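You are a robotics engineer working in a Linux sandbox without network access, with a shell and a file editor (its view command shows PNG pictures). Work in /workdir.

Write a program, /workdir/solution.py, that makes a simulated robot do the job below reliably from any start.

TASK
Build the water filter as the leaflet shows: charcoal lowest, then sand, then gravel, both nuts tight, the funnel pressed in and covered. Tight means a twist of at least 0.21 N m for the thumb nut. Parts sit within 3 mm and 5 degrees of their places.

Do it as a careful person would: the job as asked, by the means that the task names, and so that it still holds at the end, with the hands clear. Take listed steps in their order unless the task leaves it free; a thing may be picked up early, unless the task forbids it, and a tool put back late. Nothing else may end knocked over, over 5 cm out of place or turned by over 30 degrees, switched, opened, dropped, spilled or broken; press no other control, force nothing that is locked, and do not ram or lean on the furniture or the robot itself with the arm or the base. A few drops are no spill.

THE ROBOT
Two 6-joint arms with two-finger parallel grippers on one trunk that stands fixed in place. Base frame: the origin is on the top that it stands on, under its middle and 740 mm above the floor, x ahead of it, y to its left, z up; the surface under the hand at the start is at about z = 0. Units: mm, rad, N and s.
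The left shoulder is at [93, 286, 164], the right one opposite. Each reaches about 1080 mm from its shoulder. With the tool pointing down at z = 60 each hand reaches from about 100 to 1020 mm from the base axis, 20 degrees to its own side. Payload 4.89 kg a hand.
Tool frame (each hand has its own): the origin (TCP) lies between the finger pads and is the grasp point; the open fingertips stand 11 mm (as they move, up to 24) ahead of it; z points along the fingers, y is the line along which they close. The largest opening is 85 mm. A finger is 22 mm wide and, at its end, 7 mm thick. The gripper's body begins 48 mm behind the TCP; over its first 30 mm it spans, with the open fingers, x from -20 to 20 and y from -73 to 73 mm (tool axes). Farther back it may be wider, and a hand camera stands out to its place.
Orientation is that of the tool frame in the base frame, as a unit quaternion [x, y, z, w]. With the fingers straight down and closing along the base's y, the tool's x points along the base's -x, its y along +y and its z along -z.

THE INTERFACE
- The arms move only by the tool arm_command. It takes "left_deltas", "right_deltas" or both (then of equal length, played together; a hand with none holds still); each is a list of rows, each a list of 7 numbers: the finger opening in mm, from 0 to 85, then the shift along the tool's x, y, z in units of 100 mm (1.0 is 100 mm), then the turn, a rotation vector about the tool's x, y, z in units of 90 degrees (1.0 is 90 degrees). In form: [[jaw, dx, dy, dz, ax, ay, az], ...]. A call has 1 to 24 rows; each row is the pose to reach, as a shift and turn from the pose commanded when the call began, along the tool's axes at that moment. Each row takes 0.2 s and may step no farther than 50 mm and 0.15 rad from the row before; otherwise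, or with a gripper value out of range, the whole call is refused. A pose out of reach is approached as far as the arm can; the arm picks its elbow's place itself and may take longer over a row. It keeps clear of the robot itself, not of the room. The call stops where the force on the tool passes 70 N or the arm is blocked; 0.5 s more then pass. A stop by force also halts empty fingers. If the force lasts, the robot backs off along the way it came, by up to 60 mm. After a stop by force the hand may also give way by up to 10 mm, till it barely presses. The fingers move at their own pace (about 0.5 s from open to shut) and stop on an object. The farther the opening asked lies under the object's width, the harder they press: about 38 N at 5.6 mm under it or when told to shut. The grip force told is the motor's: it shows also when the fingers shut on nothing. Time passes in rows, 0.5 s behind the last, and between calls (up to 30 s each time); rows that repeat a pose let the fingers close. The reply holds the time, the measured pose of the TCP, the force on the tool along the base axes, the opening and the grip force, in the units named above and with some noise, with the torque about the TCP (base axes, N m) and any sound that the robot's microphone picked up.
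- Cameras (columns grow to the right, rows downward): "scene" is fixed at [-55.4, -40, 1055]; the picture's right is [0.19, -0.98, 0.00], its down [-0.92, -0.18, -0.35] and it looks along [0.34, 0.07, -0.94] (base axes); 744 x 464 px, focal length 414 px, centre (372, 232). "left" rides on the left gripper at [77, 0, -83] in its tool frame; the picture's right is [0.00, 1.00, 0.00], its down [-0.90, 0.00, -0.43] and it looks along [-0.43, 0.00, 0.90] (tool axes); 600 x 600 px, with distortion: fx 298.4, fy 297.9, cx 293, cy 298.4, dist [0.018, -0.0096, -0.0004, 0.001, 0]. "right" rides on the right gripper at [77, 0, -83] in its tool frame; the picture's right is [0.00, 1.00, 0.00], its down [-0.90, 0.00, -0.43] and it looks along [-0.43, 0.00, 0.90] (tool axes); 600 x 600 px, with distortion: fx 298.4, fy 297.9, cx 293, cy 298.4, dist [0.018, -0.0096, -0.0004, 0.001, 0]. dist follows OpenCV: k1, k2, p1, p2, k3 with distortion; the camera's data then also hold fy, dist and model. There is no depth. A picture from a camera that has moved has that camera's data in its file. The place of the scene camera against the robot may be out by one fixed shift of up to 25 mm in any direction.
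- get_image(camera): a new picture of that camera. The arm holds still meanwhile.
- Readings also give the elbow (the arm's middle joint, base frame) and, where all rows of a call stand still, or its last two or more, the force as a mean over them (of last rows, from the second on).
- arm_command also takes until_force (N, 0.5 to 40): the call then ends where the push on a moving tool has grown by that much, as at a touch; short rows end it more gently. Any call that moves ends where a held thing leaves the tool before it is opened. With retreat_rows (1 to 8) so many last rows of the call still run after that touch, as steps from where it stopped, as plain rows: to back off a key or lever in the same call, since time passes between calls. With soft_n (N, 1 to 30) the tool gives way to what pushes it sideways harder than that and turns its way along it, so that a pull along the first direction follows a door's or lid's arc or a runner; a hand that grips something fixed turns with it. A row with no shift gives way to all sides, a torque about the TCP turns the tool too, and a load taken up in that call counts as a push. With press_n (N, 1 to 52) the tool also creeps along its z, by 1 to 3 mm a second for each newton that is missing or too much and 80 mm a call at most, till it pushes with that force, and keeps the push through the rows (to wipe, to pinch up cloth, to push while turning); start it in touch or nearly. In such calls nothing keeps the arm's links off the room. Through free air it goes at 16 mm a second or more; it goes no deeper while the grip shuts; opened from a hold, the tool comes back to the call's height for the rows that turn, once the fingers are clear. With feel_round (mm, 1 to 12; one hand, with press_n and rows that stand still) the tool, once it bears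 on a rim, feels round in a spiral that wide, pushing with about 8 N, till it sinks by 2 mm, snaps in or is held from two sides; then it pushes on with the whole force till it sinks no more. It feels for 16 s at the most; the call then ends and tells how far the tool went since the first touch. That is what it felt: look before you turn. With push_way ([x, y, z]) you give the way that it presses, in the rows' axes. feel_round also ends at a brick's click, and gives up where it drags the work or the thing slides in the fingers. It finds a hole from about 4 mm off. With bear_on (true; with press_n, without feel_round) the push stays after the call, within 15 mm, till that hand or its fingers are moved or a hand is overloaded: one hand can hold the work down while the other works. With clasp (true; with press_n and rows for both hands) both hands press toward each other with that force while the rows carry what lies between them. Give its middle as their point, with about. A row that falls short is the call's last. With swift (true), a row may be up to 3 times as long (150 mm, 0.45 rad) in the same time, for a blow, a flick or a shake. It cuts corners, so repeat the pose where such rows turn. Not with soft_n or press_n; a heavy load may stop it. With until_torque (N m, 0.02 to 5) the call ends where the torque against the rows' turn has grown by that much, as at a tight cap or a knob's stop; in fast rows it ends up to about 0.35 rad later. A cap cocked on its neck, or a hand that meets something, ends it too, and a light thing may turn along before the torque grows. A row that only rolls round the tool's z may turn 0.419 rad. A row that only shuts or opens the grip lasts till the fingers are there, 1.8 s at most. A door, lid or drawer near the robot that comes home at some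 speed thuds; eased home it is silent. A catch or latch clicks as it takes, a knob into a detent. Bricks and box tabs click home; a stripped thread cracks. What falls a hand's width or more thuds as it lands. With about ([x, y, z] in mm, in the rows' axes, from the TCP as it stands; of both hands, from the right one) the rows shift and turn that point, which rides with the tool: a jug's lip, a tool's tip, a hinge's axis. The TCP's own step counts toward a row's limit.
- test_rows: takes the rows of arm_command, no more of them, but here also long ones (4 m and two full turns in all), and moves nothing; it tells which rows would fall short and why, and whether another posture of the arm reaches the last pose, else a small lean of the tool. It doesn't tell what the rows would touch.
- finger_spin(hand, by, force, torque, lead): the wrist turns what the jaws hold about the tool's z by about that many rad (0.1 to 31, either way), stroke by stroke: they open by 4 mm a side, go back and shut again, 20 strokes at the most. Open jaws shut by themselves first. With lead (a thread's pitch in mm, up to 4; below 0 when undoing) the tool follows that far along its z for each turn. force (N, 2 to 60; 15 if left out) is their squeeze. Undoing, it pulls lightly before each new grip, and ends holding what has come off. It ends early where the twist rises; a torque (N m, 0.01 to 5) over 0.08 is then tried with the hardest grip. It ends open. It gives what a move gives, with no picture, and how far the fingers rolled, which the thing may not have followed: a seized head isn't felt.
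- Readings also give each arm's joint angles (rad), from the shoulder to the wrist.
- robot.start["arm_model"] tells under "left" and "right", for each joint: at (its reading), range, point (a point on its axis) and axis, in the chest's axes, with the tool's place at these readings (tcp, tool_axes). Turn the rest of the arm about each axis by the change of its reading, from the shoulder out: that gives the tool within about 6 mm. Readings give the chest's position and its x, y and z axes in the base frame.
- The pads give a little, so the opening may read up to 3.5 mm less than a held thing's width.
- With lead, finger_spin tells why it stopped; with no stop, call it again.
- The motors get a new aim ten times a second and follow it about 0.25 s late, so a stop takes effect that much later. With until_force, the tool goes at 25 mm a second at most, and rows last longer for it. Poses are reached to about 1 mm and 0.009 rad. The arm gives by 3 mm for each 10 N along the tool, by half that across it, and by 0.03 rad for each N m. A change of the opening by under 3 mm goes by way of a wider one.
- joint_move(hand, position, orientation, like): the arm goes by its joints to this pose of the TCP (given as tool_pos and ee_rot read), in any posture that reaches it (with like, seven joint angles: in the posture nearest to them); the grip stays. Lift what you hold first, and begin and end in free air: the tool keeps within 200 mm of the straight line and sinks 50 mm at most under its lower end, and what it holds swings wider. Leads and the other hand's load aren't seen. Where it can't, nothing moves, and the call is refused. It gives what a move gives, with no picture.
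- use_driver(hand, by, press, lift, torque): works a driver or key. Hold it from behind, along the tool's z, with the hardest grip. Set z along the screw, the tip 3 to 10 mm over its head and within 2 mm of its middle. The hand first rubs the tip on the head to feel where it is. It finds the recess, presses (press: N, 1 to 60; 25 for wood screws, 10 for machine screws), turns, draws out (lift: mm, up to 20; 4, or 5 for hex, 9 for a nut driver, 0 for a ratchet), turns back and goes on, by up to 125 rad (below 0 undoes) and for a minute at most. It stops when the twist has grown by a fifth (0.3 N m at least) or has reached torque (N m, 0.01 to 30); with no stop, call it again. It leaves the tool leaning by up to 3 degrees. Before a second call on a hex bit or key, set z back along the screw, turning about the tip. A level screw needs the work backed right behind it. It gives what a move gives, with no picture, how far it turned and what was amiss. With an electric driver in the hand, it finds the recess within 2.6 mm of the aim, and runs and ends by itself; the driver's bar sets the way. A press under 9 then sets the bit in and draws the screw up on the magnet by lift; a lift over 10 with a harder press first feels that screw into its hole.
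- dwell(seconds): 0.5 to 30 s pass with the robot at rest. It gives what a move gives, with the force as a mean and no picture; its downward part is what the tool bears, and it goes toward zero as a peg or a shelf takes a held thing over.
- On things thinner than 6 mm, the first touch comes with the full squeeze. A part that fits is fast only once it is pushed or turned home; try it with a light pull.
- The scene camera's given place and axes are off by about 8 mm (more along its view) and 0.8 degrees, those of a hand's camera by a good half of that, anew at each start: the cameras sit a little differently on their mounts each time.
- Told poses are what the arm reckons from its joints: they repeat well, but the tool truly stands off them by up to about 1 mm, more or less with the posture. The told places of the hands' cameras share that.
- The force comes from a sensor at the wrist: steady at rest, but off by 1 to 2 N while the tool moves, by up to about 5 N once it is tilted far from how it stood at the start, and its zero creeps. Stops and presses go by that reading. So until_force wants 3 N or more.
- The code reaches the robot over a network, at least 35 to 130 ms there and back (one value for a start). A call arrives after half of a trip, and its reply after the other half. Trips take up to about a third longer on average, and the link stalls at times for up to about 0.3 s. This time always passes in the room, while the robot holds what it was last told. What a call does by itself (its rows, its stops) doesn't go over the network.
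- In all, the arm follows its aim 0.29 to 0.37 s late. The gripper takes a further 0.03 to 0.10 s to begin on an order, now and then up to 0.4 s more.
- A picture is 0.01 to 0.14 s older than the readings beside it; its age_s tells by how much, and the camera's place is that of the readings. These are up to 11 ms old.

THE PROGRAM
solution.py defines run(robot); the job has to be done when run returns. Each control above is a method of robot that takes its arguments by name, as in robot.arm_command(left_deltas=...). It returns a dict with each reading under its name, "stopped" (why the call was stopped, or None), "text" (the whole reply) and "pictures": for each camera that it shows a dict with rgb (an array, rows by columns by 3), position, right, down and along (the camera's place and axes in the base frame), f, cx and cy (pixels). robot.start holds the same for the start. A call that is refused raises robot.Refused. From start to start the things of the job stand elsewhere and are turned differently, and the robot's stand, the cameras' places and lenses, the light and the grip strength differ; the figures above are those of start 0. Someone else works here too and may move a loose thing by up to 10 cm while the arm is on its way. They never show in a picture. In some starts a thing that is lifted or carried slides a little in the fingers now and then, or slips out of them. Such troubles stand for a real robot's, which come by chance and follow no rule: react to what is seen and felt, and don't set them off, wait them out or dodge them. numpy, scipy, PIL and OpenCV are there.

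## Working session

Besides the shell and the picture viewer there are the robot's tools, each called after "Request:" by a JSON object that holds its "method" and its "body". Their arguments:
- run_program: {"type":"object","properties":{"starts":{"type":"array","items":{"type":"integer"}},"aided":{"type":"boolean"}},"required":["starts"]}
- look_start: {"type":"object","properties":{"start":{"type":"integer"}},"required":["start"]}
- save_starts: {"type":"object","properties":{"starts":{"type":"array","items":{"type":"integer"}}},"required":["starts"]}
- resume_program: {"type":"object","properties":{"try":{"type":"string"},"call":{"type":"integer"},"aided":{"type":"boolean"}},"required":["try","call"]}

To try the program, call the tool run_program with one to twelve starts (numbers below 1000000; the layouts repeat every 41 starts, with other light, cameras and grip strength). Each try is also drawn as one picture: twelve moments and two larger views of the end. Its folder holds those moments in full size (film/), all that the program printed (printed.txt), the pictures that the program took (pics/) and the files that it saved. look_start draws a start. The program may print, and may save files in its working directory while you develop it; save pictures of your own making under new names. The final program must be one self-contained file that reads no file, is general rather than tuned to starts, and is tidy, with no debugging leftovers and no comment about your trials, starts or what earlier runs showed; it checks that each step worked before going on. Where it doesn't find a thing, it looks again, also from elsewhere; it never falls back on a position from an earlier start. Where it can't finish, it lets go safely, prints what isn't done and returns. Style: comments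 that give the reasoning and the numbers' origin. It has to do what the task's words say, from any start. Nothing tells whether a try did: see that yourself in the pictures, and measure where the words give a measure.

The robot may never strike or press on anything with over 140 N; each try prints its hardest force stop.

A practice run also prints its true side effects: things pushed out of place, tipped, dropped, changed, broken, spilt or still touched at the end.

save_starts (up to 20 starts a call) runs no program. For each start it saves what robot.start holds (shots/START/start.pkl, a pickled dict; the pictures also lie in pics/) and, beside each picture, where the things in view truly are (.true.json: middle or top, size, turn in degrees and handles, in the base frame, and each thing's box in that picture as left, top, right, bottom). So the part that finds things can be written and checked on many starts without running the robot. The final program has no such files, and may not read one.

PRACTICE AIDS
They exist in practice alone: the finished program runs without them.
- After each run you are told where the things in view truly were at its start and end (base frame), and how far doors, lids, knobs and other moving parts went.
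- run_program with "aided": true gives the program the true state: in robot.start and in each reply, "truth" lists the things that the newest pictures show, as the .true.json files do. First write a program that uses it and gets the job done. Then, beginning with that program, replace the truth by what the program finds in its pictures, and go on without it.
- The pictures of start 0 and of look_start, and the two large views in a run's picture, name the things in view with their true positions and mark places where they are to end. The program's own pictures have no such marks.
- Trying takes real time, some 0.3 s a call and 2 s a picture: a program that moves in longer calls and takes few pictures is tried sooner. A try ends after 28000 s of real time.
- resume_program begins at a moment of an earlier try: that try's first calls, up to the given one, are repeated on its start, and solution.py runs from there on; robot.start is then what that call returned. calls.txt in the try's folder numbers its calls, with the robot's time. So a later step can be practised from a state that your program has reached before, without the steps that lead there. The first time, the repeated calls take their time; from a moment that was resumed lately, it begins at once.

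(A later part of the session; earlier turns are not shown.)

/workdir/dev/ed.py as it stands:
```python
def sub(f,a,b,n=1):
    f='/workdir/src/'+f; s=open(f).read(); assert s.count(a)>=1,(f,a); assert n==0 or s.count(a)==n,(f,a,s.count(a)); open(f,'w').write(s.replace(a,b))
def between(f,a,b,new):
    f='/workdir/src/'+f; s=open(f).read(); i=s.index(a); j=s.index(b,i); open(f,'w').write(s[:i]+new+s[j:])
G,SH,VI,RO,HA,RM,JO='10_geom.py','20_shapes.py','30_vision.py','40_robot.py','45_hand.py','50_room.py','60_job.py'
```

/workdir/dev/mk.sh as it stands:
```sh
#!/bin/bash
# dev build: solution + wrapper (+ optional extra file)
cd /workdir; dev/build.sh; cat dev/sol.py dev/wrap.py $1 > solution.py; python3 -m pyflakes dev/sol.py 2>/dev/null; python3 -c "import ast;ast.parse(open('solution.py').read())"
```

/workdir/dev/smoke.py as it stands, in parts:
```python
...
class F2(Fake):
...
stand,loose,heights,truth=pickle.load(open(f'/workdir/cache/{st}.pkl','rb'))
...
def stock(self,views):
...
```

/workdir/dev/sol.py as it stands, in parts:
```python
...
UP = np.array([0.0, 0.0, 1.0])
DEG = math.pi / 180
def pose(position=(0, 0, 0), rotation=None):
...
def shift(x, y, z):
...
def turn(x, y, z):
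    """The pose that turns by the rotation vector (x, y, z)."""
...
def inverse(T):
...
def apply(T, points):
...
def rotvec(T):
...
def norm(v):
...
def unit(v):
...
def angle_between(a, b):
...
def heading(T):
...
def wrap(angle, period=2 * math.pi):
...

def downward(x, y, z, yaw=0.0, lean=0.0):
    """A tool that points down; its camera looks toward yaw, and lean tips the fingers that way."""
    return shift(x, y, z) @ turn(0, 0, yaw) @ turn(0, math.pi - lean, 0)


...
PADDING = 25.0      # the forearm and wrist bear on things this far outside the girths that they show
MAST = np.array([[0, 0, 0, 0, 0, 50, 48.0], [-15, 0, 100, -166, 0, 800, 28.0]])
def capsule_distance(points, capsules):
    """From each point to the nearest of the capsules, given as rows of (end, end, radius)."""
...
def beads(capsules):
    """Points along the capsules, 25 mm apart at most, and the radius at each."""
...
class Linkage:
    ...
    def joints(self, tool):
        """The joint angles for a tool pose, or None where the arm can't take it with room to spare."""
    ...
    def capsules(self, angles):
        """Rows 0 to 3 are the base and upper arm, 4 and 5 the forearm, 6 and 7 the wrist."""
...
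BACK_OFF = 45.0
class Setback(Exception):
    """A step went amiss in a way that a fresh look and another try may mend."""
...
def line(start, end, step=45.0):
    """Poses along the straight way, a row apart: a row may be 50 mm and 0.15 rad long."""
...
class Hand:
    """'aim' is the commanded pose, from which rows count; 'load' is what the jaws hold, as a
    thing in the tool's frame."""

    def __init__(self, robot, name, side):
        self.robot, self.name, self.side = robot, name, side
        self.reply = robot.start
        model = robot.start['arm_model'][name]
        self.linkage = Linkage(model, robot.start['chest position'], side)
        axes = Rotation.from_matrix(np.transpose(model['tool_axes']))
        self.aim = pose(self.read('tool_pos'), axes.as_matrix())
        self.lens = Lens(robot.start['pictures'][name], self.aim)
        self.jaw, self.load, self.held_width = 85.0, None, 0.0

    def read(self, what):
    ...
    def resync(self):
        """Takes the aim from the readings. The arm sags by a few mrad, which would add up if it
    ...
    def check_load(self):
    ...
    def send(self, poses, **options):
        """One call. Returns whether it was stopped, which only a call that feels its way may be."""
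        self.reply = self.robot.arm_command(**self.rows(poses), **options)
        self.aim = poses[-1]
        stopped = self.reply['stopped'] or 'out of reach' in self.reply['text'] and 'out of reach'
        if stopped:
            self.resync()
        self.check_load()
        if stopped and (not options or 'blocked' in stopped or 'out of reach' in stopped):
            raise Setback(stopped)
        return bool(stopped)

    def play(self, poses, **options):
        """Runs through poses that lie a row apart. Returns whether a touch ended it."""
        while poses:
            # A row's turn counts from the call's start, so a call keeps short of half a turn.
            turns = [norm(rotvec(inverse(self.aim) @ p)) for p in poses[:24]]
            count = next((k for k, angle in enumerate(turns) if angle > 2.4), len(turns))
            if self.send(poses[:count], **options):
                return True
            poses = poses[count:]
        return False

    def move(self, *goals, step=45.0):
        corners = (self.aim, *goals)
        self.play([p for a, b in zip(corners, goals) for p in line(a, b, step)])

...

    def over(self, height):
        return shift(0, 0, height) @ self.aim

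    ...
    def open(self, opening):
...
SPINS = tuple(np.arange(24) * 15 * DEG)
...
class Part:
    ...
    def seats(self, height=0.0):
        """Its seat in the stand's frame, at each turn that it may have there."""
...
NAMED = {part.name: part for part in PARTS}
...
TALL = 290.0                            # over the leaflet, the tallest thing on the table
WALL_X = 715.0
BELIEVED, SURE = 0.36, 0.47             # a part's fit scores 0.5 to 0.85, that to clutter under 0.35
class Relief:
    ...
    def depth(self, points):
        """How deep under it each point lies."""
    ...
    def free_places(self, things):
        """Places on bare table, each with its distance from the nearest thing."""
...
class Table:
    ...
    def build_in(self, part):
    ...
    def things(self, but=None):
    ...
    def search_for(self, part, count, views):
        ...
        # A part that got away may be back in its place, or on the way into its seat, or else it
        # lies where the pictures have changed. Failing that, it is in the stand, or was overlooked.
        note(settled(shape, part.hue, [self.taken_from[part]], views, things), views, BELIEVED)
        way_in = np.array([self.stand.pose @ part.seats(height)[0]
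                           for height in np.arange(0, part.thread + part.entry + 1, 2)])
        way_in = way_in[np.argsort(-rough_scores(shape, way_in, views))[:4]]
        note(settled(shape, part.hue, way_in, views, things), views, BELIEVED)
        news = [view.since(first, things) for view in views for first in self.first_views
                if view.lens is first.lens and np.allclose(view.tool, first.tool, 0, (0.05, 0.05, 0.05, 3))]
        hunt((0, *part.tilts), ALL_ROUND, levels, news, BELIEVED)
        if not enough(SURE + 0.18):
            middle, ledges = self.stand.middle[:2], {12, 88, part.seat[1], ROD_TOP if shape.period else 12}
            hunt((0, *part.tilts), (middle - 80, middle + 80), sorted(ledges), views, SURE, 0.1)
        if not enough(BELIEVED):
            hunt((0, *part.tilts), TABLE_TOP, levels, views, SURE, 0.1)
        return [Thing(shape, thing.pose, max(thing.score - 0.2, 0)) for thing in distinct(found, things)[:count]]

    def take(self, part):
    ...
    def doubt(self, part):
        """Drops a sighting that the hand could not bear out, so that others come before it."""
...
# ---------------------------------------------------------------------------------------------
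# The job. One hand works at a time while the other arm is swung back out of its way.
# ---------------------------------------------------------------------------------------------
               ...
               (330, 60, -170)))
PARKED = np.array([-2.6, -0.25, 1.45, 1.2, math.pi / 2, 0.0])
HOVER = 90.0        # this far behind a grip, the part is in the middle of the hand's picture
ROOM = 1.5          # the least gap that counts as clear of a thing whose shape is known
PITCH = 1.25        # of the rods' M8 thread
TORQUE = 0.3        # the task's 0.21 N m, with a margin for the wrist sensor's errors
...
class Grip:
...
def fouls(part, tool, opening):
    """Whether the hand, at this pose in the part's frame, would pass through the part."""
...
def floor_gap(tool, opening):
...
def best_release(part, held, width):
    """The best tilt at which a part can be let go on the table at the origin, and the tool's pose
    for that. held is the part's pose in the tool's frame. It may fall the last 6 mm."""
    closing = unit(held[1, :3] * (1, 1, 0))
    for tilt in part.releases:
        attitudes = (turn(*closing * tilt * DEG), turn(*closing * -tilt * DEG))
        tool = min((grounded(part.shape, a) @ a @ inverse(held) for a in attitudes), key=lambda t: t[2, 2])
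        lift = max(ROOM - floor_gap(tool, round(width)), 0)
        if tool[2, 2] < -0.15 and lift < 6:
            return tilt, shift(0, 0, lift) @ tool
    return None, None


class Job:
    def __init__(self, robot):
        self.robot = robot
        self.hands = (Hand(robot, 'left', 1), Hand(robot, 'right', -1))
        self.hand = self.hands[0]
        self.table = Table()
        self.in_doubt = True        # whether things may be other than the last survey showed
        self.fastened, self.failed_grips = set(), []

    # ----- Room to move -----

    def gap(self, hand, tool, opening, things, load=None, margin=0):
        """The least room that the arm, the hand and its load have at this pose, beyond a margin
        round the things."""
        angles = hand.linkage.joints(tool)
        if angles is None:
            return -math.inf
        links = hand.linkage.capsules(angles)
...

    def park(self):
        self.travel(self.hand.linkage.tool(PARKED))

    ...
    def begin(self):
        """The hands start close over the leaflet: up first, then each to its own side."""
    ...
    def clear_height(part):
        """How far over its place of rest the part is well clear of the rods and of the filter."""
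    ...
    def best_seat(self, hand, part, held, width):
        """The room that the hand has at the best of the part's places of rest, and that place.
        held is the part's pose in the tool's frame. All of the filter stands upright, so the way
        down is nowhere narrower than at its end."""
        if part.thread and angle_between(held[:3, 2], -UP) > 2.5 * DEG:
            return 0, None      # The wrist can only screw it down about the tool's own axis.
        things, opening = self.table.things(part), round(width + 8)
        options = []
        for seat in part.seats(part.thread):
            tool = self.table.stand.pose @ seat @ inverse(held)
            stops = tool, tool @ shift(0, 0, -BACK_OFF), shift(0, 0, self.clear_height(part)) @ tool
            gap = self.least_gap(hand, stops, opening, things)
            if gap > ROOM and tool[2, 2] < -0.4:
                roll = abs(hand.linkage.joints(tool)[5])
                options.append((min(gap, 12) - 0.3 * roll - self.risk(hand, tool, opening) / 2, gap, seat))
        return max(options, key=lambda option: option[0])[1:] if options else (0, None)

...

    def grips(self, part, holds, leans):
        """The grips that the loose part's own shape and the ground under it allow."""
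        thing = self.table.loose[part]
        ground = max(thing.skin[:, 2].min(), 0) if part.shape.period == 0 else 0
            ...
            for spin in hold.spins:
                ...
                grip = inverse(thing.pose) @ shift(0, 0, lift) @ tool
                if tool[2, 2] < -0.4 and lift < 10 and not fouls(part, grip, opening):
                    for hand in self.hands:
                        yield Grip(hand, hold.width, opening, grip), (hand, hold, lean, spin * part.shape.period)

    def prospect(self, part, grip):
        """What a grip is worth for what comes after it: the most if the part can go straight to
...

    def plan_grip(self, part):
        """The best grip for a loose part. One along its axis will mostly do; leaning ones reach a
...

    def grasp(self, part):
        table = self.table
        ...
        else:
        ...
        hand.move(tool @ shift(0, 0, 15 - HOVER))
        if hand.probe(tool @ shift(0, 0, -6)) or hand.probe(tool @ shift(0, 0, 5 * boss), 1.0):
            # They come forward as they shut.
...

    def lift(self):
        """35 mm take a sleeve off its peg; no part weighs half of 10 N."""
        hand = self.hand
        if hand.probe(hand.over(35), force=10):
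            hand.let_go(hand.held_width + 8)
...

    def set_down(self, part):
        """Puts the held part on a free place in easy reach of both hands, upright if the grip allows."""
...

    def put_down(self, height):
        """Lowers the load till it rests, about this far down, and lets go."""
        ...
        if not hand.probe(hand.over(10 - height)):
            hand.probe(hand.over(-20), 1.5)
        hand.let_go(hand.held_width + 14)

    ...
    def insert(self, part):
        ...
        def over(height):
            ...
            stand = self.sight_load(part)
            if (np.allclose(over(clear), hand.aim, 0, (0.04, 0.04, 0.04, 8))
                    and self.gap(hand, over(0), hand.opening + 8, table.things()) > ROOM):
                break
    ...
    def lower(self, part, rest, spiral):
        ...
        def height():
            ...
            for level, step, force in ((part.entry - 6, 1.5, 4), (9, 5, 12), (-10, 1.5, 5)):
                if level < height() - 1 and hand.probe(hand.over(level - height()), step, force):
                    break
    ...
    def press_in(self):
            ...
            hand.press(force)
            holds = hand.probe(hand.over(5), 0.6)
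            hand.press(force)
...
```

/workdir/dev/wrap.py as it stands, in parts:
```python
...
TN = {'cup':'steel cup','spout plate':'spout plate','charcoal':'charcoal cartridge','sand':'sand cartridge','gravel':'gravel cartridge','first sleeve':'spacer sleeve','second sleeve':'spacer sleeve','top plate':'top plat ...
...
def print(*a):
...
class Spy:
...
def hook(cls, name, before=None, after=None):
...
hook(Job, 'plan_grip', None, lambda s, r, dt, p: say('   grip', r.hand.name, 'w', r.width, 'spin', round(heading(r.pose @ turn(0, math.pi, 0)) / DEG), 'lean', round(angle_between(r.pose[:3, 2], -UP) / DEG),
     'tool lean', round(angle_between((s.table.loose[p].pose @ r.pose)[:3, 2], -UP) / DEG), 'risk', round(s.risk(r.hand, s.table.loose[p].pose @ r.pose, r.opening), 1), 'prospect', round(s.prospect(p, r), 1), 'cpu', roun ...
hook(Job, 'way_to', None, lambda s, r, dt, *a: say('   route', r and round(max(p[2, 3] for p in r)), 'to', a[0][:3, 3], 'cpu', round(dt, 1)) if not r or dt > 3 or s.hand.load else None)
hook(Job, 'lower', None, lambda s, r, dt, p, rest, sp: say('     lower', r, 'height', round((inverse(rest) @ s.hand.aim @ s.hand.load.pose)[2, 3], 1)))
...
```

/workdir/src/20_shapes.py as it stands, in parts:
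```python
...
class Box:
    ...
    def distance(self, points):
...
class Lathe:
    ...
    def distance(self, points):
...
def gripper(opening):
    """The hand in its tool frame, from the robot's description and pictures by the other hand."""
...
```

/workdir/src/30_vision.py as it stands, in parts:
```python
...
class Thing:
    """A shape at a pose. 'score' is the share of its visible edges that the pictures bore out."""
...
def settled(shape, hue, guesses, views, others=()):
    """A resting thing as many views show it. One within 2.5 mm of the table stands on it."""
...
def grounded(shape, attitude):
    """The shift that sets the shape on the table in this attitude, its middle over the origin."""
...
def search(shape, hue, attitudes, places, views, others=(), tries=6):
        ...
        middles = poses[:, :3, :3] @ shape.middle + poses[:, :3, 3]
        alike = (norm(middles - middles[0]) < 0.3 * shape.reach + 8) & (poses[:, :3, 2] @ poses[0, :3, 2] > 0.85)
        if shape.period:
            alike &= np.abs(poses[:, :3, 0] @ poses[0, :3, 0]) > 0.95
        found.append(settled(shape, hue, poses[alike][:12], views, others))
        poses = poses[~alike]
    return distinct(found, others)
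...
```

```bash
cd /workdir/dev; cat > /workdir/src/55_clear.py <<'EOF'
# ---------------------------------------------------------------------------------------------
# Room to move. One hand works at a time while the other arm is swung back out of its way.
# ---------------------------------------------------------------------------------------------

PARKED = np.array([-2.6, -0.25, 1.45, 1.2, math.pi / 2, 0.0])
ROOM = 1.5          # the least gap that counts as clear of a thing whose shape is known
RISKY = 18          # see Clearance.risk


class Clearance:
    """The room that a hand has, with this opening and load, among all things but one part."""

    def __init__(self, hand, other, table, opening, load=None, but=None):
        self.hand, self.linkage, self.opening, self.load = hand, hand.linkage, round(opening), load
        self.parked = other.linkage.capsules(PARKED)
        self.things, self.relief = table.things(but), table.relief

    def gap(self, tool, margin=0, things=True):
        """The least room that the arm, the hand and its load have at this pose, beyond a margin
        round the things."""
        angles = self.linkage.joints(tool)
        if angles is None:
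            return -math.inf
        links = self.linkage.capsules(angles)
        bodies = [Thing(gripper(self.opening), tool)]
        bodies += [Thing(self.load.shape, tool @ self.load.pose)] if self.load else []
        skin = np.concatenate([body.skin for body in bodies])
        (wrist, wrist_girth), (arm, arm_girth) = beads(links[5:]), beads(links[2:])
        # The robot blocks a move that comes within some 40 mm of its arms' capsules.
        gaps = [capsule_distance(skin[::3], np.vstack([links[:4], self.parked])).min() - 42,
                (capsule_distance(wrist, links[:3]) - wrist_girth).min() - 42,
                (capsule_distance(arm, self.parked) - arm_girth).min() - 42,
                capsule_distance(skin[::3], MAST).min() - 5,
                (capsule_distance(arm, MAST) - arm_girth).min() - PADDING,
                WALL_X - max(skin[:, 0].max(), (arm[:, 0] + arm_girth).max() + PADDING),
                (arm[:, 2] - arm_girth).min() - PADDING,
                # The table's height is known far better than any thing's place.
                4 * bodies[0].skin[:, 2].min()]
        for thing in self.things if things else ():
            for body in bodies:
                near = thing.skin[norm(thing.skin - body.middle) < body.shape.reach + 20]
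                if len(near):
                    gaps.append(body.distance(near).min() - margin)
            if capsule_distance(thing.middle[None], links[4:7])[0] < thing.shape.reach + 2 * PADDING:
                gaps.append(capsule_distance(thing.skin[::4], links[4:7]).min() - PADDING - margin)
        return min(gaps)

    def least_gap(self, tools):
        least = math.inf
        for tool in tools:
            least = min(least, self.gap(tool))
            if least < ROOM:
                break
        return least

    def depths(self, tool, load=None):
        """How deep under the relief the points of the hand and a load lie, and those of the forearm."""
        points, girth = beads(self.linkage.capsules(self.linkage.joints(tool))[4:7])
        rims = [points + (girth[:, None] + PADDING) * way for way in (*np.eye(3)[:2], *-np.eye(3))]
        skins = [gripper(self.opening).skin] + ([load.skin] if load else [])
        return self.relief.depth(apply(tool, np.vstack(skins))), self.relief.depth(np.vstack(rims))

    def headroom(self, tool):
        return -max(depths.max() for depths in self.depths(tool, self.load))

    def risk(self, tool):
        """How likely unknown things are in the way: about 1 with the fingertips among low clutter,
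        RISKY with the wrist at the leaflet. The wrist feels no touch, so it counts for more."""
        hand, arm = (np.maximum(depths, 0) for depths in self.depths(tool))
        bumped = any(alike(tool, bump, 0.3, 60) for bump in self.hand.bumps)
        return 4 * np.append(hand, arm).mean() + 0.4 * arm.max() + RISKY * bumped

    def passable(self, start, end):
        """Whether the hand can leave a tight place along this line. Straight up it meets no thing."""
        way, aslant = line(start, end), norm(end[:2, 3] - start[:2, 3]) > 1
        # A grip beside the arm's base may use up 8 mm of the margin that the arm has otherwise.
        return (all(self.gap(tool, 8, aslant) > -8 for tool in way[::-1])
                and not (aslant and max(map(self.risk, way)) > self.risk(way[0]) + 1))

    def climb(self, tool, level):
        """Where the tool rises to be at a level: straight above, or else farther in or out if the
        arm can't reach so high or would meet itself. None if there is no such place."""
        lifted = shift(0, 0, max(level - tool[2, 3], 0)) @ tool
        outward = unit((tool[:3, 3] - self.linkage.base) * (1, 1, 0))
        tops = (pose(outward * push) @ lifted for push in sorted(range(-240, 241, 30), key=abs))
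        return next((top for top in tops if self.passable(tool, top)), None)

    def way_out(self, tool):
        """From where the hand can rise over all things: right there or, if it is under an arm,
        farther back along its fingers. None if it can't get away."""
        feet = (tool @ shift(0, 0, -back) for back in (0, 90, 180))
        return next((foot for foot in feet
                     if self.passable(tool, foot) and self.climb(foot, TALL + 40) is not None), None)

    def routes(self, start, goal):
        """The ways up, across by the joints and down again that clear all things, the lowest first.
        The first two and the last two corners of each lead out and in."""
        feet = [self.way_out(end) for end in (start, goal)]
        if any(foot is None for foot in feet):
            return
        for level in np.arange(min(foot[2, 3] for foot in feet), 640, 30):
            ends = [self.climb(foot, level) for foot in feet]
            if any(end is None for end in ends):
                continue
            first, last = map(self.linkage.joints, ends)
            rough = np.array([self.linkage.tool(q)[:3, 3] for q in np.linspace(first, last, 9)])
            twisted = np.abs(last - first)[[0, 3, 4, 5]].max() + norm(rotvec(inverse(ends[0]) @ ends[1]))
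            rows = math.ceil(max(8 * norm(np.diff(rough, axis=0)).max() / 44, twisted / 0.26, 1))
            sweep = [self.linkage.tool(q) for q in np.linspace(first, last, 2 * rows + 1)]
            if all(self.gap(tool, margin=15) > 0 and self.headroom(tool) > 15 for tool in sweep):
                # The arm lags and would cut the upper corners, so they are held for two rows.
                yield [feet[0], ends[0], ends[0], *sweep[2::2], ends[1], feet[1], goal]

    def way_to(self, goal):
        """The first way that the robot can follow, direct or by way of the open middle, or None."""
        start, middle = self.hand.aim, downward(350, self.hand.side * 200, 420)
        detours = (a + b for a, b in zip(self.routes(start, middle), self.routes(middle, goal)))
        return next(filter(self.hand.reaches, itertools.chain(self.routes(start, goal), detours)), None)


EOF
cat > /tmp/e2.py <<'EOF'
from ed import *
sub(G,'''def downward(''','''def alike(a, b, angle, distance):
    """Whether two poses agree to about this angle and distance."""
    return np.allclose(a, b, 0, (angle, angle, angle, distance))


def downward(''')
sub(VI,"""        alike = (norm(middles - middles[0]) < 0.3 * shape.reach + 8) & (poses[:, :3, 2] @ poses[0, :3, 2] > 0.85)
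        if shape.period:
            alike &= np.abs(poses[:, :3, 0] @ poses[0, :3, 0]) > 0.95
        found.append(settled(shape, hue, poses[alike][:12], views, others))
        poses = poses[~alike]""","""        same = norm(middles - middles[0]) < 0.3 * shape.reach + 8
        same &= poses[:, :3, 2] @ poses[0, :3, 2] > 0.85
        if shape.period:
            same &= np.abs(poses[:, :3, 0] @ poses[0, :3, 0]) > 0.95
        found.append(settled(shape, hue, poses[same][:12], views, others))
        poses = poses[~same]""")
sub(RM,"np.allclose(view.tool, first.tool, 0, (0.05, 0.05, 0.05, 3))","alike(view.tool, first.tool, 0.05, 3)")
# hand
sub(HA,'''    thing in the tool's frame."""''','''    thing in the tool's frame; 'bumps' are the poses at which the arm leant on something."""''')
sub(HA,"self.jaw, self.load, self.held_width = 85.0, None, 0.0","self.jaw, self.load, self.held_width, self.bumps = 85.0, None, 0.0, []")
between(HA,"        stopped = self.reply['stopped'] or 'out","    def play","""        stopped = self.reply['stopped']
        trouble = [words for words in ('out of reach', 'leant on something') if words in self.reply['text']]
        if stopped or trouble:
            self.resync()
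        if 'leant on something' in trouble:
            self.bumps.append(self.aim)
        self.check_load()
        if trouble or stopped and (not options or 'blocked' in stopped):
            raise Setback(stopped or trouble[0])
        return bool(stopped)

""")
between(HA,"    def move(self","    def over(",'''    def move(self, *goals, step=45.0, **options):
        corners = (self.aim, *goals)
        return self.play([p for a, b in zip(corners, goals) for p in line(a, b, step)], **options)

    def probe(self, *goals, step=5.0, force=4):
        """Moves till the last goal or a touch, and tells which. The arm stops 0.25 s late and gives
        3 mm for 10 N, so rows of 5 mm meet a thing with some 20 N more, and rows of 1.5 mm with 6."""
        return self.move(*goals, step=step, until_force=force)

''')
# job
sub(JO,"# The job. One hand works at a time while the other arm is swung back out of its way.","# The job: each part is looked at, gripped, looked at in the hand, built in and looked at again.")
sub(JO,"PARKED = np.array([-2.6, -0.25, 1.45, 1.2, math.pi / 2, 0.0])\n","")
sub(JO,"ROOM = 1.5          # the least gap that counts as clear of a thing whose shape is known\n","")
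between(JO,"    # ----- Room to move -----","    def park(self)",'''    # ----- Getting about -----

    def room(self, hand, opening, load=None, but=None):
        other = next(h for h in self.hands if h is not hand)
        return Clearance(hand, other, self.table, opening, load, but)

    def travel(self, goal, opening=None):
        """Takes the hand to the goal. An empty one opens as told once it is clear of things."""
        hand = self.hand
        room = self.room(hand, opening or hand.opening, hand.load)
        way = room.way_to(goal)
        if not way:
            raise Setback('there is no free way')
        if room.opening != hand.opening:
            hand.move(*way[:2])
            hand.jaw, way = float(room.opening), way[2:]
        if room.headroom(goal) > 0:
            hand.move(*way)
            return
        hand.move(*way[:-2])
        if hand.probe(*way[-2:]):
            raise Setback('the hand met something on its way down')

''')
between(JO,"        things, opening = self.table.things(part), round(width + 8)","    def grips(",'''        room, options = self.room(hand, width + 8, but=part), []
        for seat in part.seats(part.thread):
            tool = self.table.stand.pose @ seat @ inverse(held)
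            # A hand that leans by over 35 degrees has the stand hidden behind its load.
            if tool[2, 2] > -0.82:
                continue
            stops = tool, tool @ shift(0, 0, -BACK_OFF), shift(0, 0, self.clear_height(part)) @ tool
            gap = room.least_gap(stops)
            risk = max(map(room.risk, stops)) if gap > ROOM else math.inf
            if risk < RISKY:
                options.append((min(gap, 12) - 0.3 * abs(hand.linkage.joints(tool)[5]) - risk / 2, gap, seat))
        return max(options, key=lambda option: option[0])[1:] if options else (0, None)

''')
sub(JO,"""                if tool[2, 2] < -0.4 and lift < 10 and not fouls(part, grip, opening):
                    for hand in self.hands:
                        yield Grip(hand, hold.width, opening, grip), (hand, hold, lean, spin * part.shape.period)""",
"""                if (tool[2, 2] > -0.4 or lift > 10 or fouls(part, grip, opening)
                        or fouls(part, grip @ shift(0, 0, -4), round(hold.width + 4))):
                    continue
                for hand in self.hands:
                    yield Grip(hand, hold.width, opening, grip), (hand, hold, lean, spin * part.shape.period)""")
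between(JO,"    def plan_grip(","    def grasp(",'''    def can_leave(self, part, grip):
        """Whether the hand can get to the grip, and away again with the part."""
        tool, load = self.table.loose[part].pose @ grip.pose, Thing(part.shape, inverse(grip.pose))
        empty = self.room(grip.hand, grip.opening)
        laden = self.room(grip.hand, grip.width, load, but=part)
        return (empty.way_out(tool @ shift(0, 0, -HOVER)) is not None
                and laden.way_out(shift(0, 0, LIFT) @ tool) is not None)

    def plan_grip(self, part):
        """The best grip for a loose part. One along its axis will mostly do; leaning ones reach a
        part that is hemmed in, and turn over one that has fallen."""
        options, prospects = [], {}
        for holds, leans in ((part.holds[:1], [0]), (part.holds, range(-180, 180, 15))):
            for grip, kind in self.grips(part, holds, leans):
                hand, tool = grip.hand, self.table.loose[part].pose @ grip.pose
                room = self.room(hand, grip.opening, but=part)
                gap = room.least_gap(tool @ shift(0, 0, -back) for back in (0, HOVER / 2, HOVER))
                risk = room.risk(tool) if gap > ROOM else math.inf
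                if risk > RISKY:
                    continue
                if kind not in prospects:
                    prospects[kind] = self.prospect(part, grip)
                risk += 8 * sum(alike(tool, failed, 0.4, 10) for failed in self.failed_grips)
                # Other things being equal: the hand at work, joints at ease, and little lean.
                _, _, elbow, _, _, roll = hand.linkage.joints(tool)
                ease = (2 * (hand is self.hand) - 0.3 * abs(roll) - 10 * max(1.2 - elbow, 0)
                        - 4 * tool[2, 2] - 7 * angle_between(grip.pose[:3, 2], -UP))
                if prospects[kind] > -math.inf:
                    options.append((prospects[kind] + min(gap, 12) - risk + ease,
                                    prospects[kind] > 0 and risk < 2, grip))
            options.sort(key=lambda option: -option[0])
            _, good, grip = next((o for o in options[:40] if self.can_leave(part, o[2])), (0, False, None))
            if good:
                break
        if grip is None:
            self.table.doubt(part)
            raise Setback('no hand can grip it where it lies')
        return grip

''')
sub(JO,"hand.probe(tool @ shift(0, 0, 5 * boss), 1.0)","hand.probe(tool @ shift(0, 0, 5 * boss), step=1.0)")
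sub(JO,"PITCH = 1.25 ","LIFT = 35.0         # takes a sleeve off its peg\nPITCH = 1.25 ")
sub(JO,'''        """35 mm take a sleeve off its peg; no part weighs half of 10 N."""''','''        """No part weighs half of 10 N, so a greater pull means that it is caught."""''')
sub(JO,"hand.over(35)","hand.over(LIFT)")
between(JO,"    def set_down(","    def put_down(",'''    def free_spots(self, part, release):
        """Tool poses that put the held part on a free place, in easy reach of both hands if possible."""
        hand = self.hand
        room = self.room(hand, min(hand.held_width + 14, 85), hand.load)
        places, space = self.table.relief.free_places(room.things)
        worth = np.minimum(space - part.shape.reach, 45) - 0.1 * norm(places - (330, 0, 0))
        for place in places[np.argsort(-worth)[:900:10]]:
            options = []
            for spin in SPINS:
                tool = pose(place) @ turn(0, 0, spin) @ release
                gap = room.least_gap((tool, shift(0, 0, 50) @ tool, tool @ shift(0, 0, -BACK_OFF)))
                if gap > 2 * ROOM and room.risk(tool) < 2:
                    options.append((min(gap, 15) - room.risk(tool), tool))
            if options:
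                yield max(options, key=lambda option: option[0])[1]

    def set_down(self, part):
        """Puts the held part by, upright if the grip allows."""
        hand, table = self.hand, self.table
        tilt, release = best_release(part, hand.load.pose, hand.held_width)
        if release is None:
            release = grounded(part.shape, downward(0, 0, 0) @ hand.load.pose) @ downward(0, 0, 0)
        room = self.room(hand, hand.opening, hand.load)
        spots = itertools.islice(self.free_spots(part, release), 6)
        tool = next((spot for spot in spots if room.way_to(shift(0, 0, 50) @ spot)), None)
        if tool is None:
            raise Setback('there is no free place to put it')
        self.travel(shift(0, 0, 50) @ tool)
        thing = Thing(part.shape, tool @ hand.load.pose)
        self.put_down(50)
        table.loose[part] = Thing(part.shape, shift(0, 0, -thing.skin[:, 2].min()) @ thing.pose, SURE)
        if tilt != 0:
            table.take(part)

''')
sub(JO,"hand.probe(hand.over(-20), 1.5)","hand.probe(hand.over(-20), step=1.5)")
sub(JO,"""            if (np.allclose(over(clear), hand.aim, 0, (0.04, 0.04, 0.04, 8))
                    and self.gap(hand, over(0), hand.opening + 8, table.things()) > ROOM):""",
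"""            if alike(over(clear), hand.aim, 0.04, 8) and self.room(hand, hand.opening + 8).gap(over(0)) > ROOM:""")
sub(JO,"hand.probe(hand.over(level - height()), step, force)","hand.probe(hand.over(level - height()), step=step, force=force)")
sub(JO,"hand.probe(hand.over(5), 0.6)","hand.probe(hand.over(5), step=0.6)")
sub(JO,"""    closing = unit(held[1, :3] * (1, 1, 0))
""","""    if apply(held, part.shape.middle)[2] < -15:
        return None, None       # It lies back along the hand, and would fall on it.
    closing = unit(held[1, :3] * (1, 1, 0))
""")
s=open('/workdir/dev/wrap.py').read()
s=s.replace("round(s.risk(r.hand, s.table.loose[p].pose @ r.pose, r.opening), 1)","round(s.room(r.hand, r.opening).risk(s.table.loose[p].pose @ r.pose), 1)").replace("hook(Job, 'way_to'","hook(Clearance, 'way_to'")
open('/workdir/dev/wrap.py','w').write(s)
EOF
PYTHONPATH=. python3 /tmp/e2.py && ./mk.sh && cat build.sh mkcache.py; time python3 smoke.py 16
```

```text
#!/bin/bash
cd /workdir; cat src/*.py > dev/sol.py
"""caches the first survey's result of every run for smoke.py"""
from tools import *
os.makedirs('/workdir/cache',exist_ok=True)
for d in sorted(glob.glob('/workdir/runs/0*_start*'),reverse=True):
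    st=int(d.split('start')[-1])%41; f=f'/workdir/cache/{st}.pkl'
    if os.path.exists(f) or int(os.path.basename(d)[:3])<12 or not os.path.exists(d+'/log.pkl'): continue
    log=pickle.load(open(d+'/log.pkl','rb'))
    if len(log)<13 or not isinstance(log[12],dict) or len(log[12].get('loose',()))<12: continue
    log,V=load_run(d); e=log[12]
    things=[Thing(STAND,e['stand'])]+[Thing(NAMED[n].shape,P) for n,P in e['loose'].items()]
    truth={(t['name'],tuple(t['centre'])):t for x in log[:12] for t in x['truth']}
    pickle.dump((e['stand'],e['loose'],Relief([V[i] for i in range(12)],things).heights,list(truth.values())),open(f,'wb')); print(st,end=' ')
118 spout plate: no hand can grip it where it lies
630 The filter is built.
  76.1    grip right w 54 spin 45 lean 0 tool lean 0 risk 0.0 prospect 26 cpu 0.9
 118.0 PRINT spout plate: no hand can grip it where it lies
 182.9    released at 24
 182.9    grip left w 54 spin 0 lean 30 tool lean 30 risk 2.7 prospect 0 cpu 1.0
 197.8 set_down:spout plate pic 29
 219.3    grip left w 24 spin 135 lean 0 tool lean 0 risk 0.0 prospect 26 cpu 1.2
 258.3    grip right w 52 spin 60 lean 0 tool lean 0 risk 0.0 prospect 26 cpu 0.6
 303.0    grip right w 52 spin 15 lean 15 tool lean 15 risk 0.0 prospect 26 cpu 5.5
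 339.5    grip right w 52 spin 45 lean 15 tool lean 15 risk 0.0 prospect 26 cpu 5.6
 374.0    grip left w 20 spin 60 lean 0 tool lean 0 risk 0.3 prospect 26 cpu 0.4
 421.3    grip left w 20 spin 30 lean 0 tool lean 0 risk 1.4 prospect 26 cpu 0.4
 455.6    grip left w 32 spin -105 lean 0 tool lean 0 risk 0.0 prospect 24.1 cpu 0.6
 488.1    grip right w 30 spin 45 lean 0 tool lean 0 risk 8.1 prospect 26 cpu 2.5
 531.0    grip right w 30 spin 30 lean 0 tool lean 0 risk 0.0 prospect 26 cpu 0.7
 556.7    grip right w 58 spin 45 lean 0 tool lean 0 risk 0.0 prospect 26 cpu 1.1
 589.3    grip right w 16 spin 15 lean 0 tool lean 0 risk 0.0 prospect 16.0 cpu 0.8
 629.5 PRINT The filter is built.

real	1m8.419s
user	1m6.244s
sys	0m1.496s
```

```bash
cd /workdir/dev; mv ../cache ../cache_old; python3 mkcache.py; cat > t34.py <<'EOF'
"""t34.py layout part [x y z tilt-source run pic]: why grips are rejected"""
import sys; args=sys.argv[1:]; sys.argv=['x',args[0]]; name=args[1]
from smoke import *
from collections import Counter
np.set_printoptions(precision=1,suppress=True,linewidth=200)
job=S.Job(S.Spy(F2(st))); S.G['part']=S.NAMED[name]; job.begin(); stock(job.table,[]); tb=job.table
for p in S.PARTS:
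    if p.name==name: break
    tb.take(p); tb.build_in(p)
if args[2:]:
    log=pickle.load(open(f'/workdir/runs/{args[2]}/log.pkl','rb')); e=log[int(args[3])]; tb.loose[p]=S.Thing(p.shape,e['loose'].get(name,e['taken'].get(name)))
th=tb.loose[p]; print(th.middle,th.tilt/DEG,'x axis',th.pose[:3,0]*10,'z',th.pose[:3,2]*10,[ (tuple(t['centre']),t['tilt']) for t in truth if t['name']==TN[name]][:1]); rows=[]
for grip,kind in job.grips(p,p.holds,range(-180,180,15)):
    tool=th.pose@grip.pose; room=job.room(grip.hand,grip.opening,but=p)
    gaps=[room.gap(tool@shift(0,0,-b)) for b in (0,45,90)]; g=min(gaps)
    rows.append((g,grip.hand.name,grip.width,kind[1].along,kind[2],round(heading(grip.pose@turn(0,math.pi,0))/DEG),np.array(gaps),round(room.gap(tool,0,False),1),tool[:3,2]*10,grip,room,tool))
rows.sort(key=lambda r:-r[0]); print(len(rows))
for r in rows[:14]:
    grip,room,tool=r[-3:]
    print(*r[1:-3],'risk',round(room.risk(tool),1) if r[0]>-99 else '', 'prospect',round(job.prospect(p,grip),1),'out',room.way_out(tool@shift(0,0,-90)) is not None,'leave',job.can_leave(p,grip))
EOF
python3 t34.py 16 'spout plate'; python3 t34.py 37 'top plate' 019_start37 79
```

```text
9 8 7 6 5 4 39 37 16 11 10 1 35 34 3 28 25 23 21 2 18 0 22 [214.8 441.3  16.8] 24.25723750465744 x axis [4.6 8.9 0.4] z [-3.8  1.5  9.1] [((216.0, 440.0, 17.0), 25)]
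54
right 24 0.0 75 45 [-38.2 -44.8 -62.2] 4.8 [-1.4  8.6 -4.8] risk 50.2 prospect -26 out True leave False
left 24 0.0 0 0 [-inf -inf -inf] -inf [ 3.8 -1.5 -9.1] risk  prospect 0 out False leave False
right 24 0.0 0 0 [-inf -inf -inf] -inf [ 3.8 -1.5 -9.1] risk  prospect 0 out False leave False
left 24 0.0 0 15 [-inf -inf -inf] -inf [ 3.8 -1.5 -9.1] risk  prospect 0 out False leave False
right 24 0.0 0 15 [-inf -inf -inf] -inf [ 3.8 -1.5 -9.1] risk  prospect 0 out False leave False
left 24 0.0 0 30 [-inf -inf -inf] -inf [ 3.8 -1.5 -9.1] risk  prospect 22.3 out False leave False
right 24 0.0 0 30 [-inf -inf -inf] -inf [ 3.8 -1.5 -9.1] risk  prospect 22.3 out False leave False
left 24 0.0 0 45 [-inf -inf -inf] -inf [ 3.8 -1.5 -9.1] risk  prospect 26 out False leave False
right 24 0.0 0 45 [-inf -inf -inf] -inf [ 3.8 -1.5 -9.1] risk  prospect 26 out False leave False
left 24 0.0 0 60 [-inf -inf -inf] -inf [ 3.8 -1.5 -9.1] risk  prospect 21.8 out False leave False
right 24 0.0 0 60 [-inf -inf -inf] -inf [ 3.8 -1.5 -9.1] risk  prospect 21.8 out False leave False
left 24 0.0 0 75 [-inf -inf -inf] -inf [ 3.8 -1.5 -9.1] risk  prospect 0 out False leave False
right 24 0.0 0 75 [-inf -inf -inf] -inf [ 3.8 -1.5 -9.1] risk  prospect 0 out False leave False
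left 24 0.0 0 90 [-inf -inf -inf] -inf [ 3.8 -1.5 -9.1] risk  prospect 0 out False leave False
[171.  315.5  20.5] 20.505978255947593 x axis [5.7 8.2 0.4] z [-3.1  1.7  9.4] [((172.0, 304.0, 24.0), 11)]
108
left 32 0.0 75 135 [ 4.8 40.  62.3] 4.8 [-8.3 -2.4 -5. ] risk 22.8 prospect -26 out True leave True
right 32 0.0 15 90 [-22.9 -26.4 -25.2] -22.9 [ 1.  -0.2 -9.9] risk 0.5 prospect 21.3 out False leave False
right 32 0.0 15 45 [-24.8 -28.1 -27. ] -24.8 [ 2.6  0.8 -9.6] risk 0.0 prospect 20.9 out False leave False
right 32 0.0 15 30 [-24.7 -30.5 -29.9] -24.7 [ 3.2  0.9 -9.4] risk 0.0 prospect 21.3 out False leave False
right 32 0.0 15 135 [-23.5 -31.2 -31.9] -23.5 [ 0.5 -2.2 -9.7] risk 1.3 prospect 20.9 out False leave False
right 32 0.0 -15 -45 [-28.  -37.3 -37.8] -28.0 [ 0.5 -2.2 -9.7] risk 1.2 prospect 20.9 out False leave False
right 32 0.0 -15 -180 [-30.9 -37.3 -38. ] -30.9 [ 4.4  0.5 -9. ] risk 12.7 prospect 20.9 out False leave False
right 32 0.0 15 0 [-39.  -41.7 -38.1] -39.0 [ 4.4  0.5 -9. ] risk 12.7 prospect 20.9 out False leave False
right 32 0.0 45 -30 [-45.8 -38.1 -24.1] -45.8 [ 8.3  1.9 -5.2] risk 71.0 prospect 0 out False leave False
right 32 0.0 15 150 [-32.6 -38.  -45.8] -32.6 [ 0.7 -2.8 -9.6] risk 19.2 prospect 21.3 out False leave False
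right 32 0.0 -15 -30 [-34.5 -41.1 -48.4] -34.5 [ 0.7 -2.8 -9.6] risk 19.2 prospect 21.3 out False leave False
right 32 0.0 0 120 [-54.3 -54.5 -56.5] -54.3 [ 3.1 -1.7 -9.4] risk 22.1 prospect 24.0 out False leave False
right 32 0.0 0 -60 [-54.3 -54.5 -56.5] -54.3 [ 3.1 -1.7 -9.4] risk 22.0 prospect 24.0 out False leave False
right 32 0.0 75 60 [-57.1 -44.2 -12.2] 4.8 [-2.9  8.1 -5.2] risk 38.7 prospect -26 out True leave True
```

```bash
cd /workdir/dev; grep -A8 "grasp:spout" ../runs/019_start16/log.txt | cut -c1-200 | head -24; cat >> t34.py <<'EOF'
print(job.hands[1].linkage.limits.T, job.hands[0].linkage.limits.T)
if os.environ.get('EDGE'):
  for hold in p.holds[1:]:
    for lean in range(-60,61,30):
        tool=th.pose@hold.grip(0,lean*DEG); lift=max(1.2-S.floor_gap(tool,54),0); grip=inverse(th.pose)@shift(0,0,lift)@tool; tool=shift(0,0,lift)@tool
        print(hold.along,lean,tool[:3,2]*10,'lift',round(lift,1),round(S.floor_gap(tool,68),1),S.fouls(p,grip,68),S.fouls(p,grip@shift(0,0,-4),58),[round(job.room(h,68,but=p).gap(tool),1) for h in job.hands])
EOF
EDGE=1 python3 t34.py 16 'spout plate' | tail -14; python3 - <<'EOF'
import json,glob
for st in range(41):
    fs=glob.glob(f'/workdir/shots/{st}/pics/*scene*.true.json')
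    if not fs: continue
    T=json.load(open(fs[0])); T=T if isinstance(T,list) else T.get('things',T)
    print(st,[(t['name'][:5],[round(x) for x in t['centre']],t.get('tilt')) for t in T if 'plate' in t['name']])
EOF
```

```text
 271.5 grasp:spout plate pic 29
 271.5    grip left w 54 spin -180 lean 45 tool lean 47 risk 0.6 prospect 0 cpu 0.3
 299.3       hover spout plate 0.78 at [215.6 440.7  16.9] tilt 24.3 | err [-0.4  0.7 -0.1] true tilt 25 dyaw -0.3 moved [0.2 0.7 0.3] [ 0.1 -0.   0.1]
 306.9      shut 54.5 42.4 [237.  489.9  37.2] F [ 2.  -0.4 -0.3]
 308.9 insert:spout plate pic 30
 308.9 set_down:spout plate pic 30
 308.9    route None to [270.  -95.3  79.2] cpu 4.7
 308.9    route None to [271.4 -64.3  79.2] cpu 4.8
 308.9    route None to [261.4 -94.3  79.2] cpu 4.6
left 24 0.0 0 90 [-inf -inf -inf] -inf [ 3.8 -1.5 -9.1] risk  prospect 0 out False leave False
[[-3.  -1.7  0.  -1.2 -3.  -3.1]
 [ 3.   2.   2.9  4.8  3.   3.1]] [[-3.  -1.7  0.  -1.2 -3.  -3.1]
 [ 3.   2.   2.9  4.8  3.   3.1]]
-45 -60 [-2.  -8.5 -4.9] lift 12.4 0.1 False True [np.float64(-52.6), -inf]
-45 -30 [ 1.  -5.7 -8.1] lift 11.1 1.2 False True [-inf, -inf]
-45 0 [ 3.8 -1.5 -9.1] lift 7.8 1.5 False True [-inf, np.float64(-85.6)]
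-45 30 [ 5.6  3.1 -7.7] lift 11.6 1.0 False True [-inf, np.float64(-73.6)]
-45 60 [ 5.9  7.  -4.2] lift 29.2 1.2 False False [-inf, np.float64(-63.2)]
45 -60 [-2.  -8.5 -4.9] lift 8.4 0.1 False True [np.float64(0.2), -inf]
45 -30 [ 1.  -5.7 -8.1] lift 7.1 1.2 False True [np.float64(-47.9), -inf]
45 0 [ 3.8 -1.5 -9.1] lift 3.8 1.5 False False [-inf, -inf]
45 30 [ 5.6  3.1 -7.7] lift 7.6 1.0 False True [-inf, np.float64(-92.0)]
45 60 [ 5.9  7.  -4.2] lift 25.2 1.2 True False [-inf, np.float64(-50.0)]
0 [('spout', [369, 432, 12], 0), ('top p', [352, 50, 10], 0)]
1 [('spout', [114, 133, 12], 0), ('top p', [200, 345, 13], 6)]
2 [('spout', [355, 397, 12], 0), ('top p', [182, 262, 10], 0)]
3 [('spout', [142, 290, 12], 7), ('top p', [258, 415, 12], 6)]
4 [('spout', [175, 301, 20], 0), ('top p', [256, 247, 27], 0)]
5 [('spout', [252, 299, 20], 2), ('top p', [449, 45, 10], 0)]
6 [('spout', [148, 141, 12], 0), ('top p', [245, 264, 27], 0)]
7 [('spout', [81, 182, 12], 21), ('top p', [224, 208, 27], 0)]
8 [('spout', [119, 139, 12], 0), ('top p', [320, 216, 27], 0)]
9 [('spout', [543, 320, 12], 0), ('top p', [267, 379, 19], 7)]
10 [('spout', [231, 279, 17], 5), ('top p', [166, 99, 10], 0)]
11 [('spout', [178, 185, 12], 0), ('top p', [330, 293, 25], 12)]
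12 [('spout', [320, 258, 17], 0), ('top p', [406, 98, 19], 23)]
13 [('spout', [138, 258, 13], 22), ('top p', [307, 322, 21], 9)]
14 [('spout', [253, 30, 12], 0), ('top p', [212, 269, 21], 9)]
15 [('spout', [167, 151, 12], 0), ('top p', [321, 325, 20], 9)]
16 [('spout', [216, 440, 17], 25), ('top p', [409, 563, 10], 0)]
17 [('spout', [108, 214, 13], 12), ('top p', [262, 337, 12], 5)]
18 [('spout', [271, 267, 18], 12), ('top p', [161, 41, 10], 0)]
19 [('spout', [146, 4, 12], 0), ('top p', [266, 306, 15], 0)]
20 [('spout', [165, 148, 12], 0), ('top p', [300, 270, 27], 0)]
21 [('spout', [114, 277, 12], 7), ('top p', [309, 402, 19], 7)]
22 [('spout', [124, 183, 18], 29), ('top p', [237, 224, 27], 0)]
23 [('spout', [174, 255, 17], 4), ('top p', [112, -59, 10], 0)]
24 [('spout', [232, 323, 17], 10), ('top p', [332, 489, 13], 3)]
25 [('spout', [487, 283, 12], 0), ('top p', [276, 178, 27], 0)]
26 [('spout', [213, 244, 15], 15), ('top p', [342, 212, 27], 0)]
27 [('spout', [122, 111, 12], 0), ('top p', [527, 323, 10], 0)]
28 [('spout', [157, 107, 12], 0), ('top p', [417, 39, 20], 9)]
29 [('spout', [200, 234, 12], 0), ('top p', [347, 74, 18], 20)]
30 [('spout', [579, 264, 12], 0), ('top p', [254, 320, 19], 12)]
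31 [('top p', [301, 171, 25], 17)]
32 [('spout', [116, 245, 12], 0), ('top p', [384, 124, 10], 0)]
33 [('spout', [212, 217, 18], 12), ('top p', [418, 36, 20], 9)]
34 [('spout', [301, 163, 19], 12), ('top p', [375, 339, 13], 3)]
35 [('spout', [145, 179, 12], 0), ('top p', [364, 367, 10], 0)]
36 [('spout', [399, 555, 12], 0), ('top p', [325, 295, 23], 17)]
37 [('spout', [132, 72, 12], 0), ('top p', [172, 304, 24], 11)]
38 [('spout', [509, 291, 12], 0), ('top p', [292, 90, 25], 15)]
39 [('spout', [211, 19, 12], 0), ('top p', [184, 339, 24], 12)]
```

```bash
cd /workdir/dev; python3 - <<'EOF'
import pickle,numpy as np
for st in (0,3,13,16,17,21,32,37,39,7):
    d=pickle.load(open(f'/workdir/shots/{st}/start.pkl','rb')); print(st,np.round(np.add(d['chest position'],d['arm_model']['left']['point'][0])))
EOF
for s in 3 21 7; do grep -A1 "grasp:spout" ../runs/014_start$s/log.txt | cut -c1-150; tail -2 ../runs/014_start$s/log.txt | cut -c1-120; done; python3 - <<'EOF'
import cv2,numpy as np
ims=[cv2.resize(cv2.imread(__import__('glob').glob(f'/workdir/shots/{s}/pics/*scene.png')[0])[130:430,120:520],None,fx=1.3,fy=1.3,interpolation=cv2.INTER_CUBIC) for s in (3,13,16,17,21,32)]
cv2.imwrite('/workdir/view/a.png',np.vstack([np.hstack(ims[:3]),np.hstack(ims[3:])]))
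EOF
```

```text
0 [ 60. 420. 164.]
3 [ 60. 420. 164.]
13 [ 60. 420. 164.]
16 [ 60. 420. 164.]
17 [ 60. 420. 164.]
21 [ 60. 420. 164.]
32 [ 60. 420. 164.]
37 [ 60. 420. 164.]
39 [ 60. 420. 164.]
7 [ 60. 420. 164.]
 160.9 grasp:spout plate pic 16
 160.9    grip right w 54 spin 0 lean 0 tool lean 7 risk 6.6 prospect 0 cpu 0.7
--
 219.8 grasp:spout plate pic 17
 219.8    grip right w 24 spin -45 lean 0 tool lean 0 risk 0.0 prospect 26 cpu 0.8
--
 317.5 grasp:spout plate pic 31
 317.5    grip right w 24 spin -135 lean 0 tool lean 0 risk 0.0 prospect 26 cpu 0.9
 807.9 PRINT Not done: first sleeve, second sleeve, top plate, first nut, second nut, funnel, lid
 807.9 end
 162.3 grasp:spout plate pic 16
 162.3    grip right w 54 spin 0 lean 15 tool lean 22 risk 0.0 prospect 0 cpu 0.6
--
 195.7 grasp:spout plate pic 17
 195.7    grip right w 24 spin -45 lean 0 tool lean 0 risk 0.0 prospect 26 cpu 0.4
1275.2 PRINT The filter is built.
1275.2 end
 160.9 grasp:spout plate pic 16
 160.9    grip right w 24 spin -45 lean 0 tool lean 20 risk 0.1 prospect 26 cpu 0.6
1649.8 PRINT Not done: second nut, funnel, lid
1649.8 end
```

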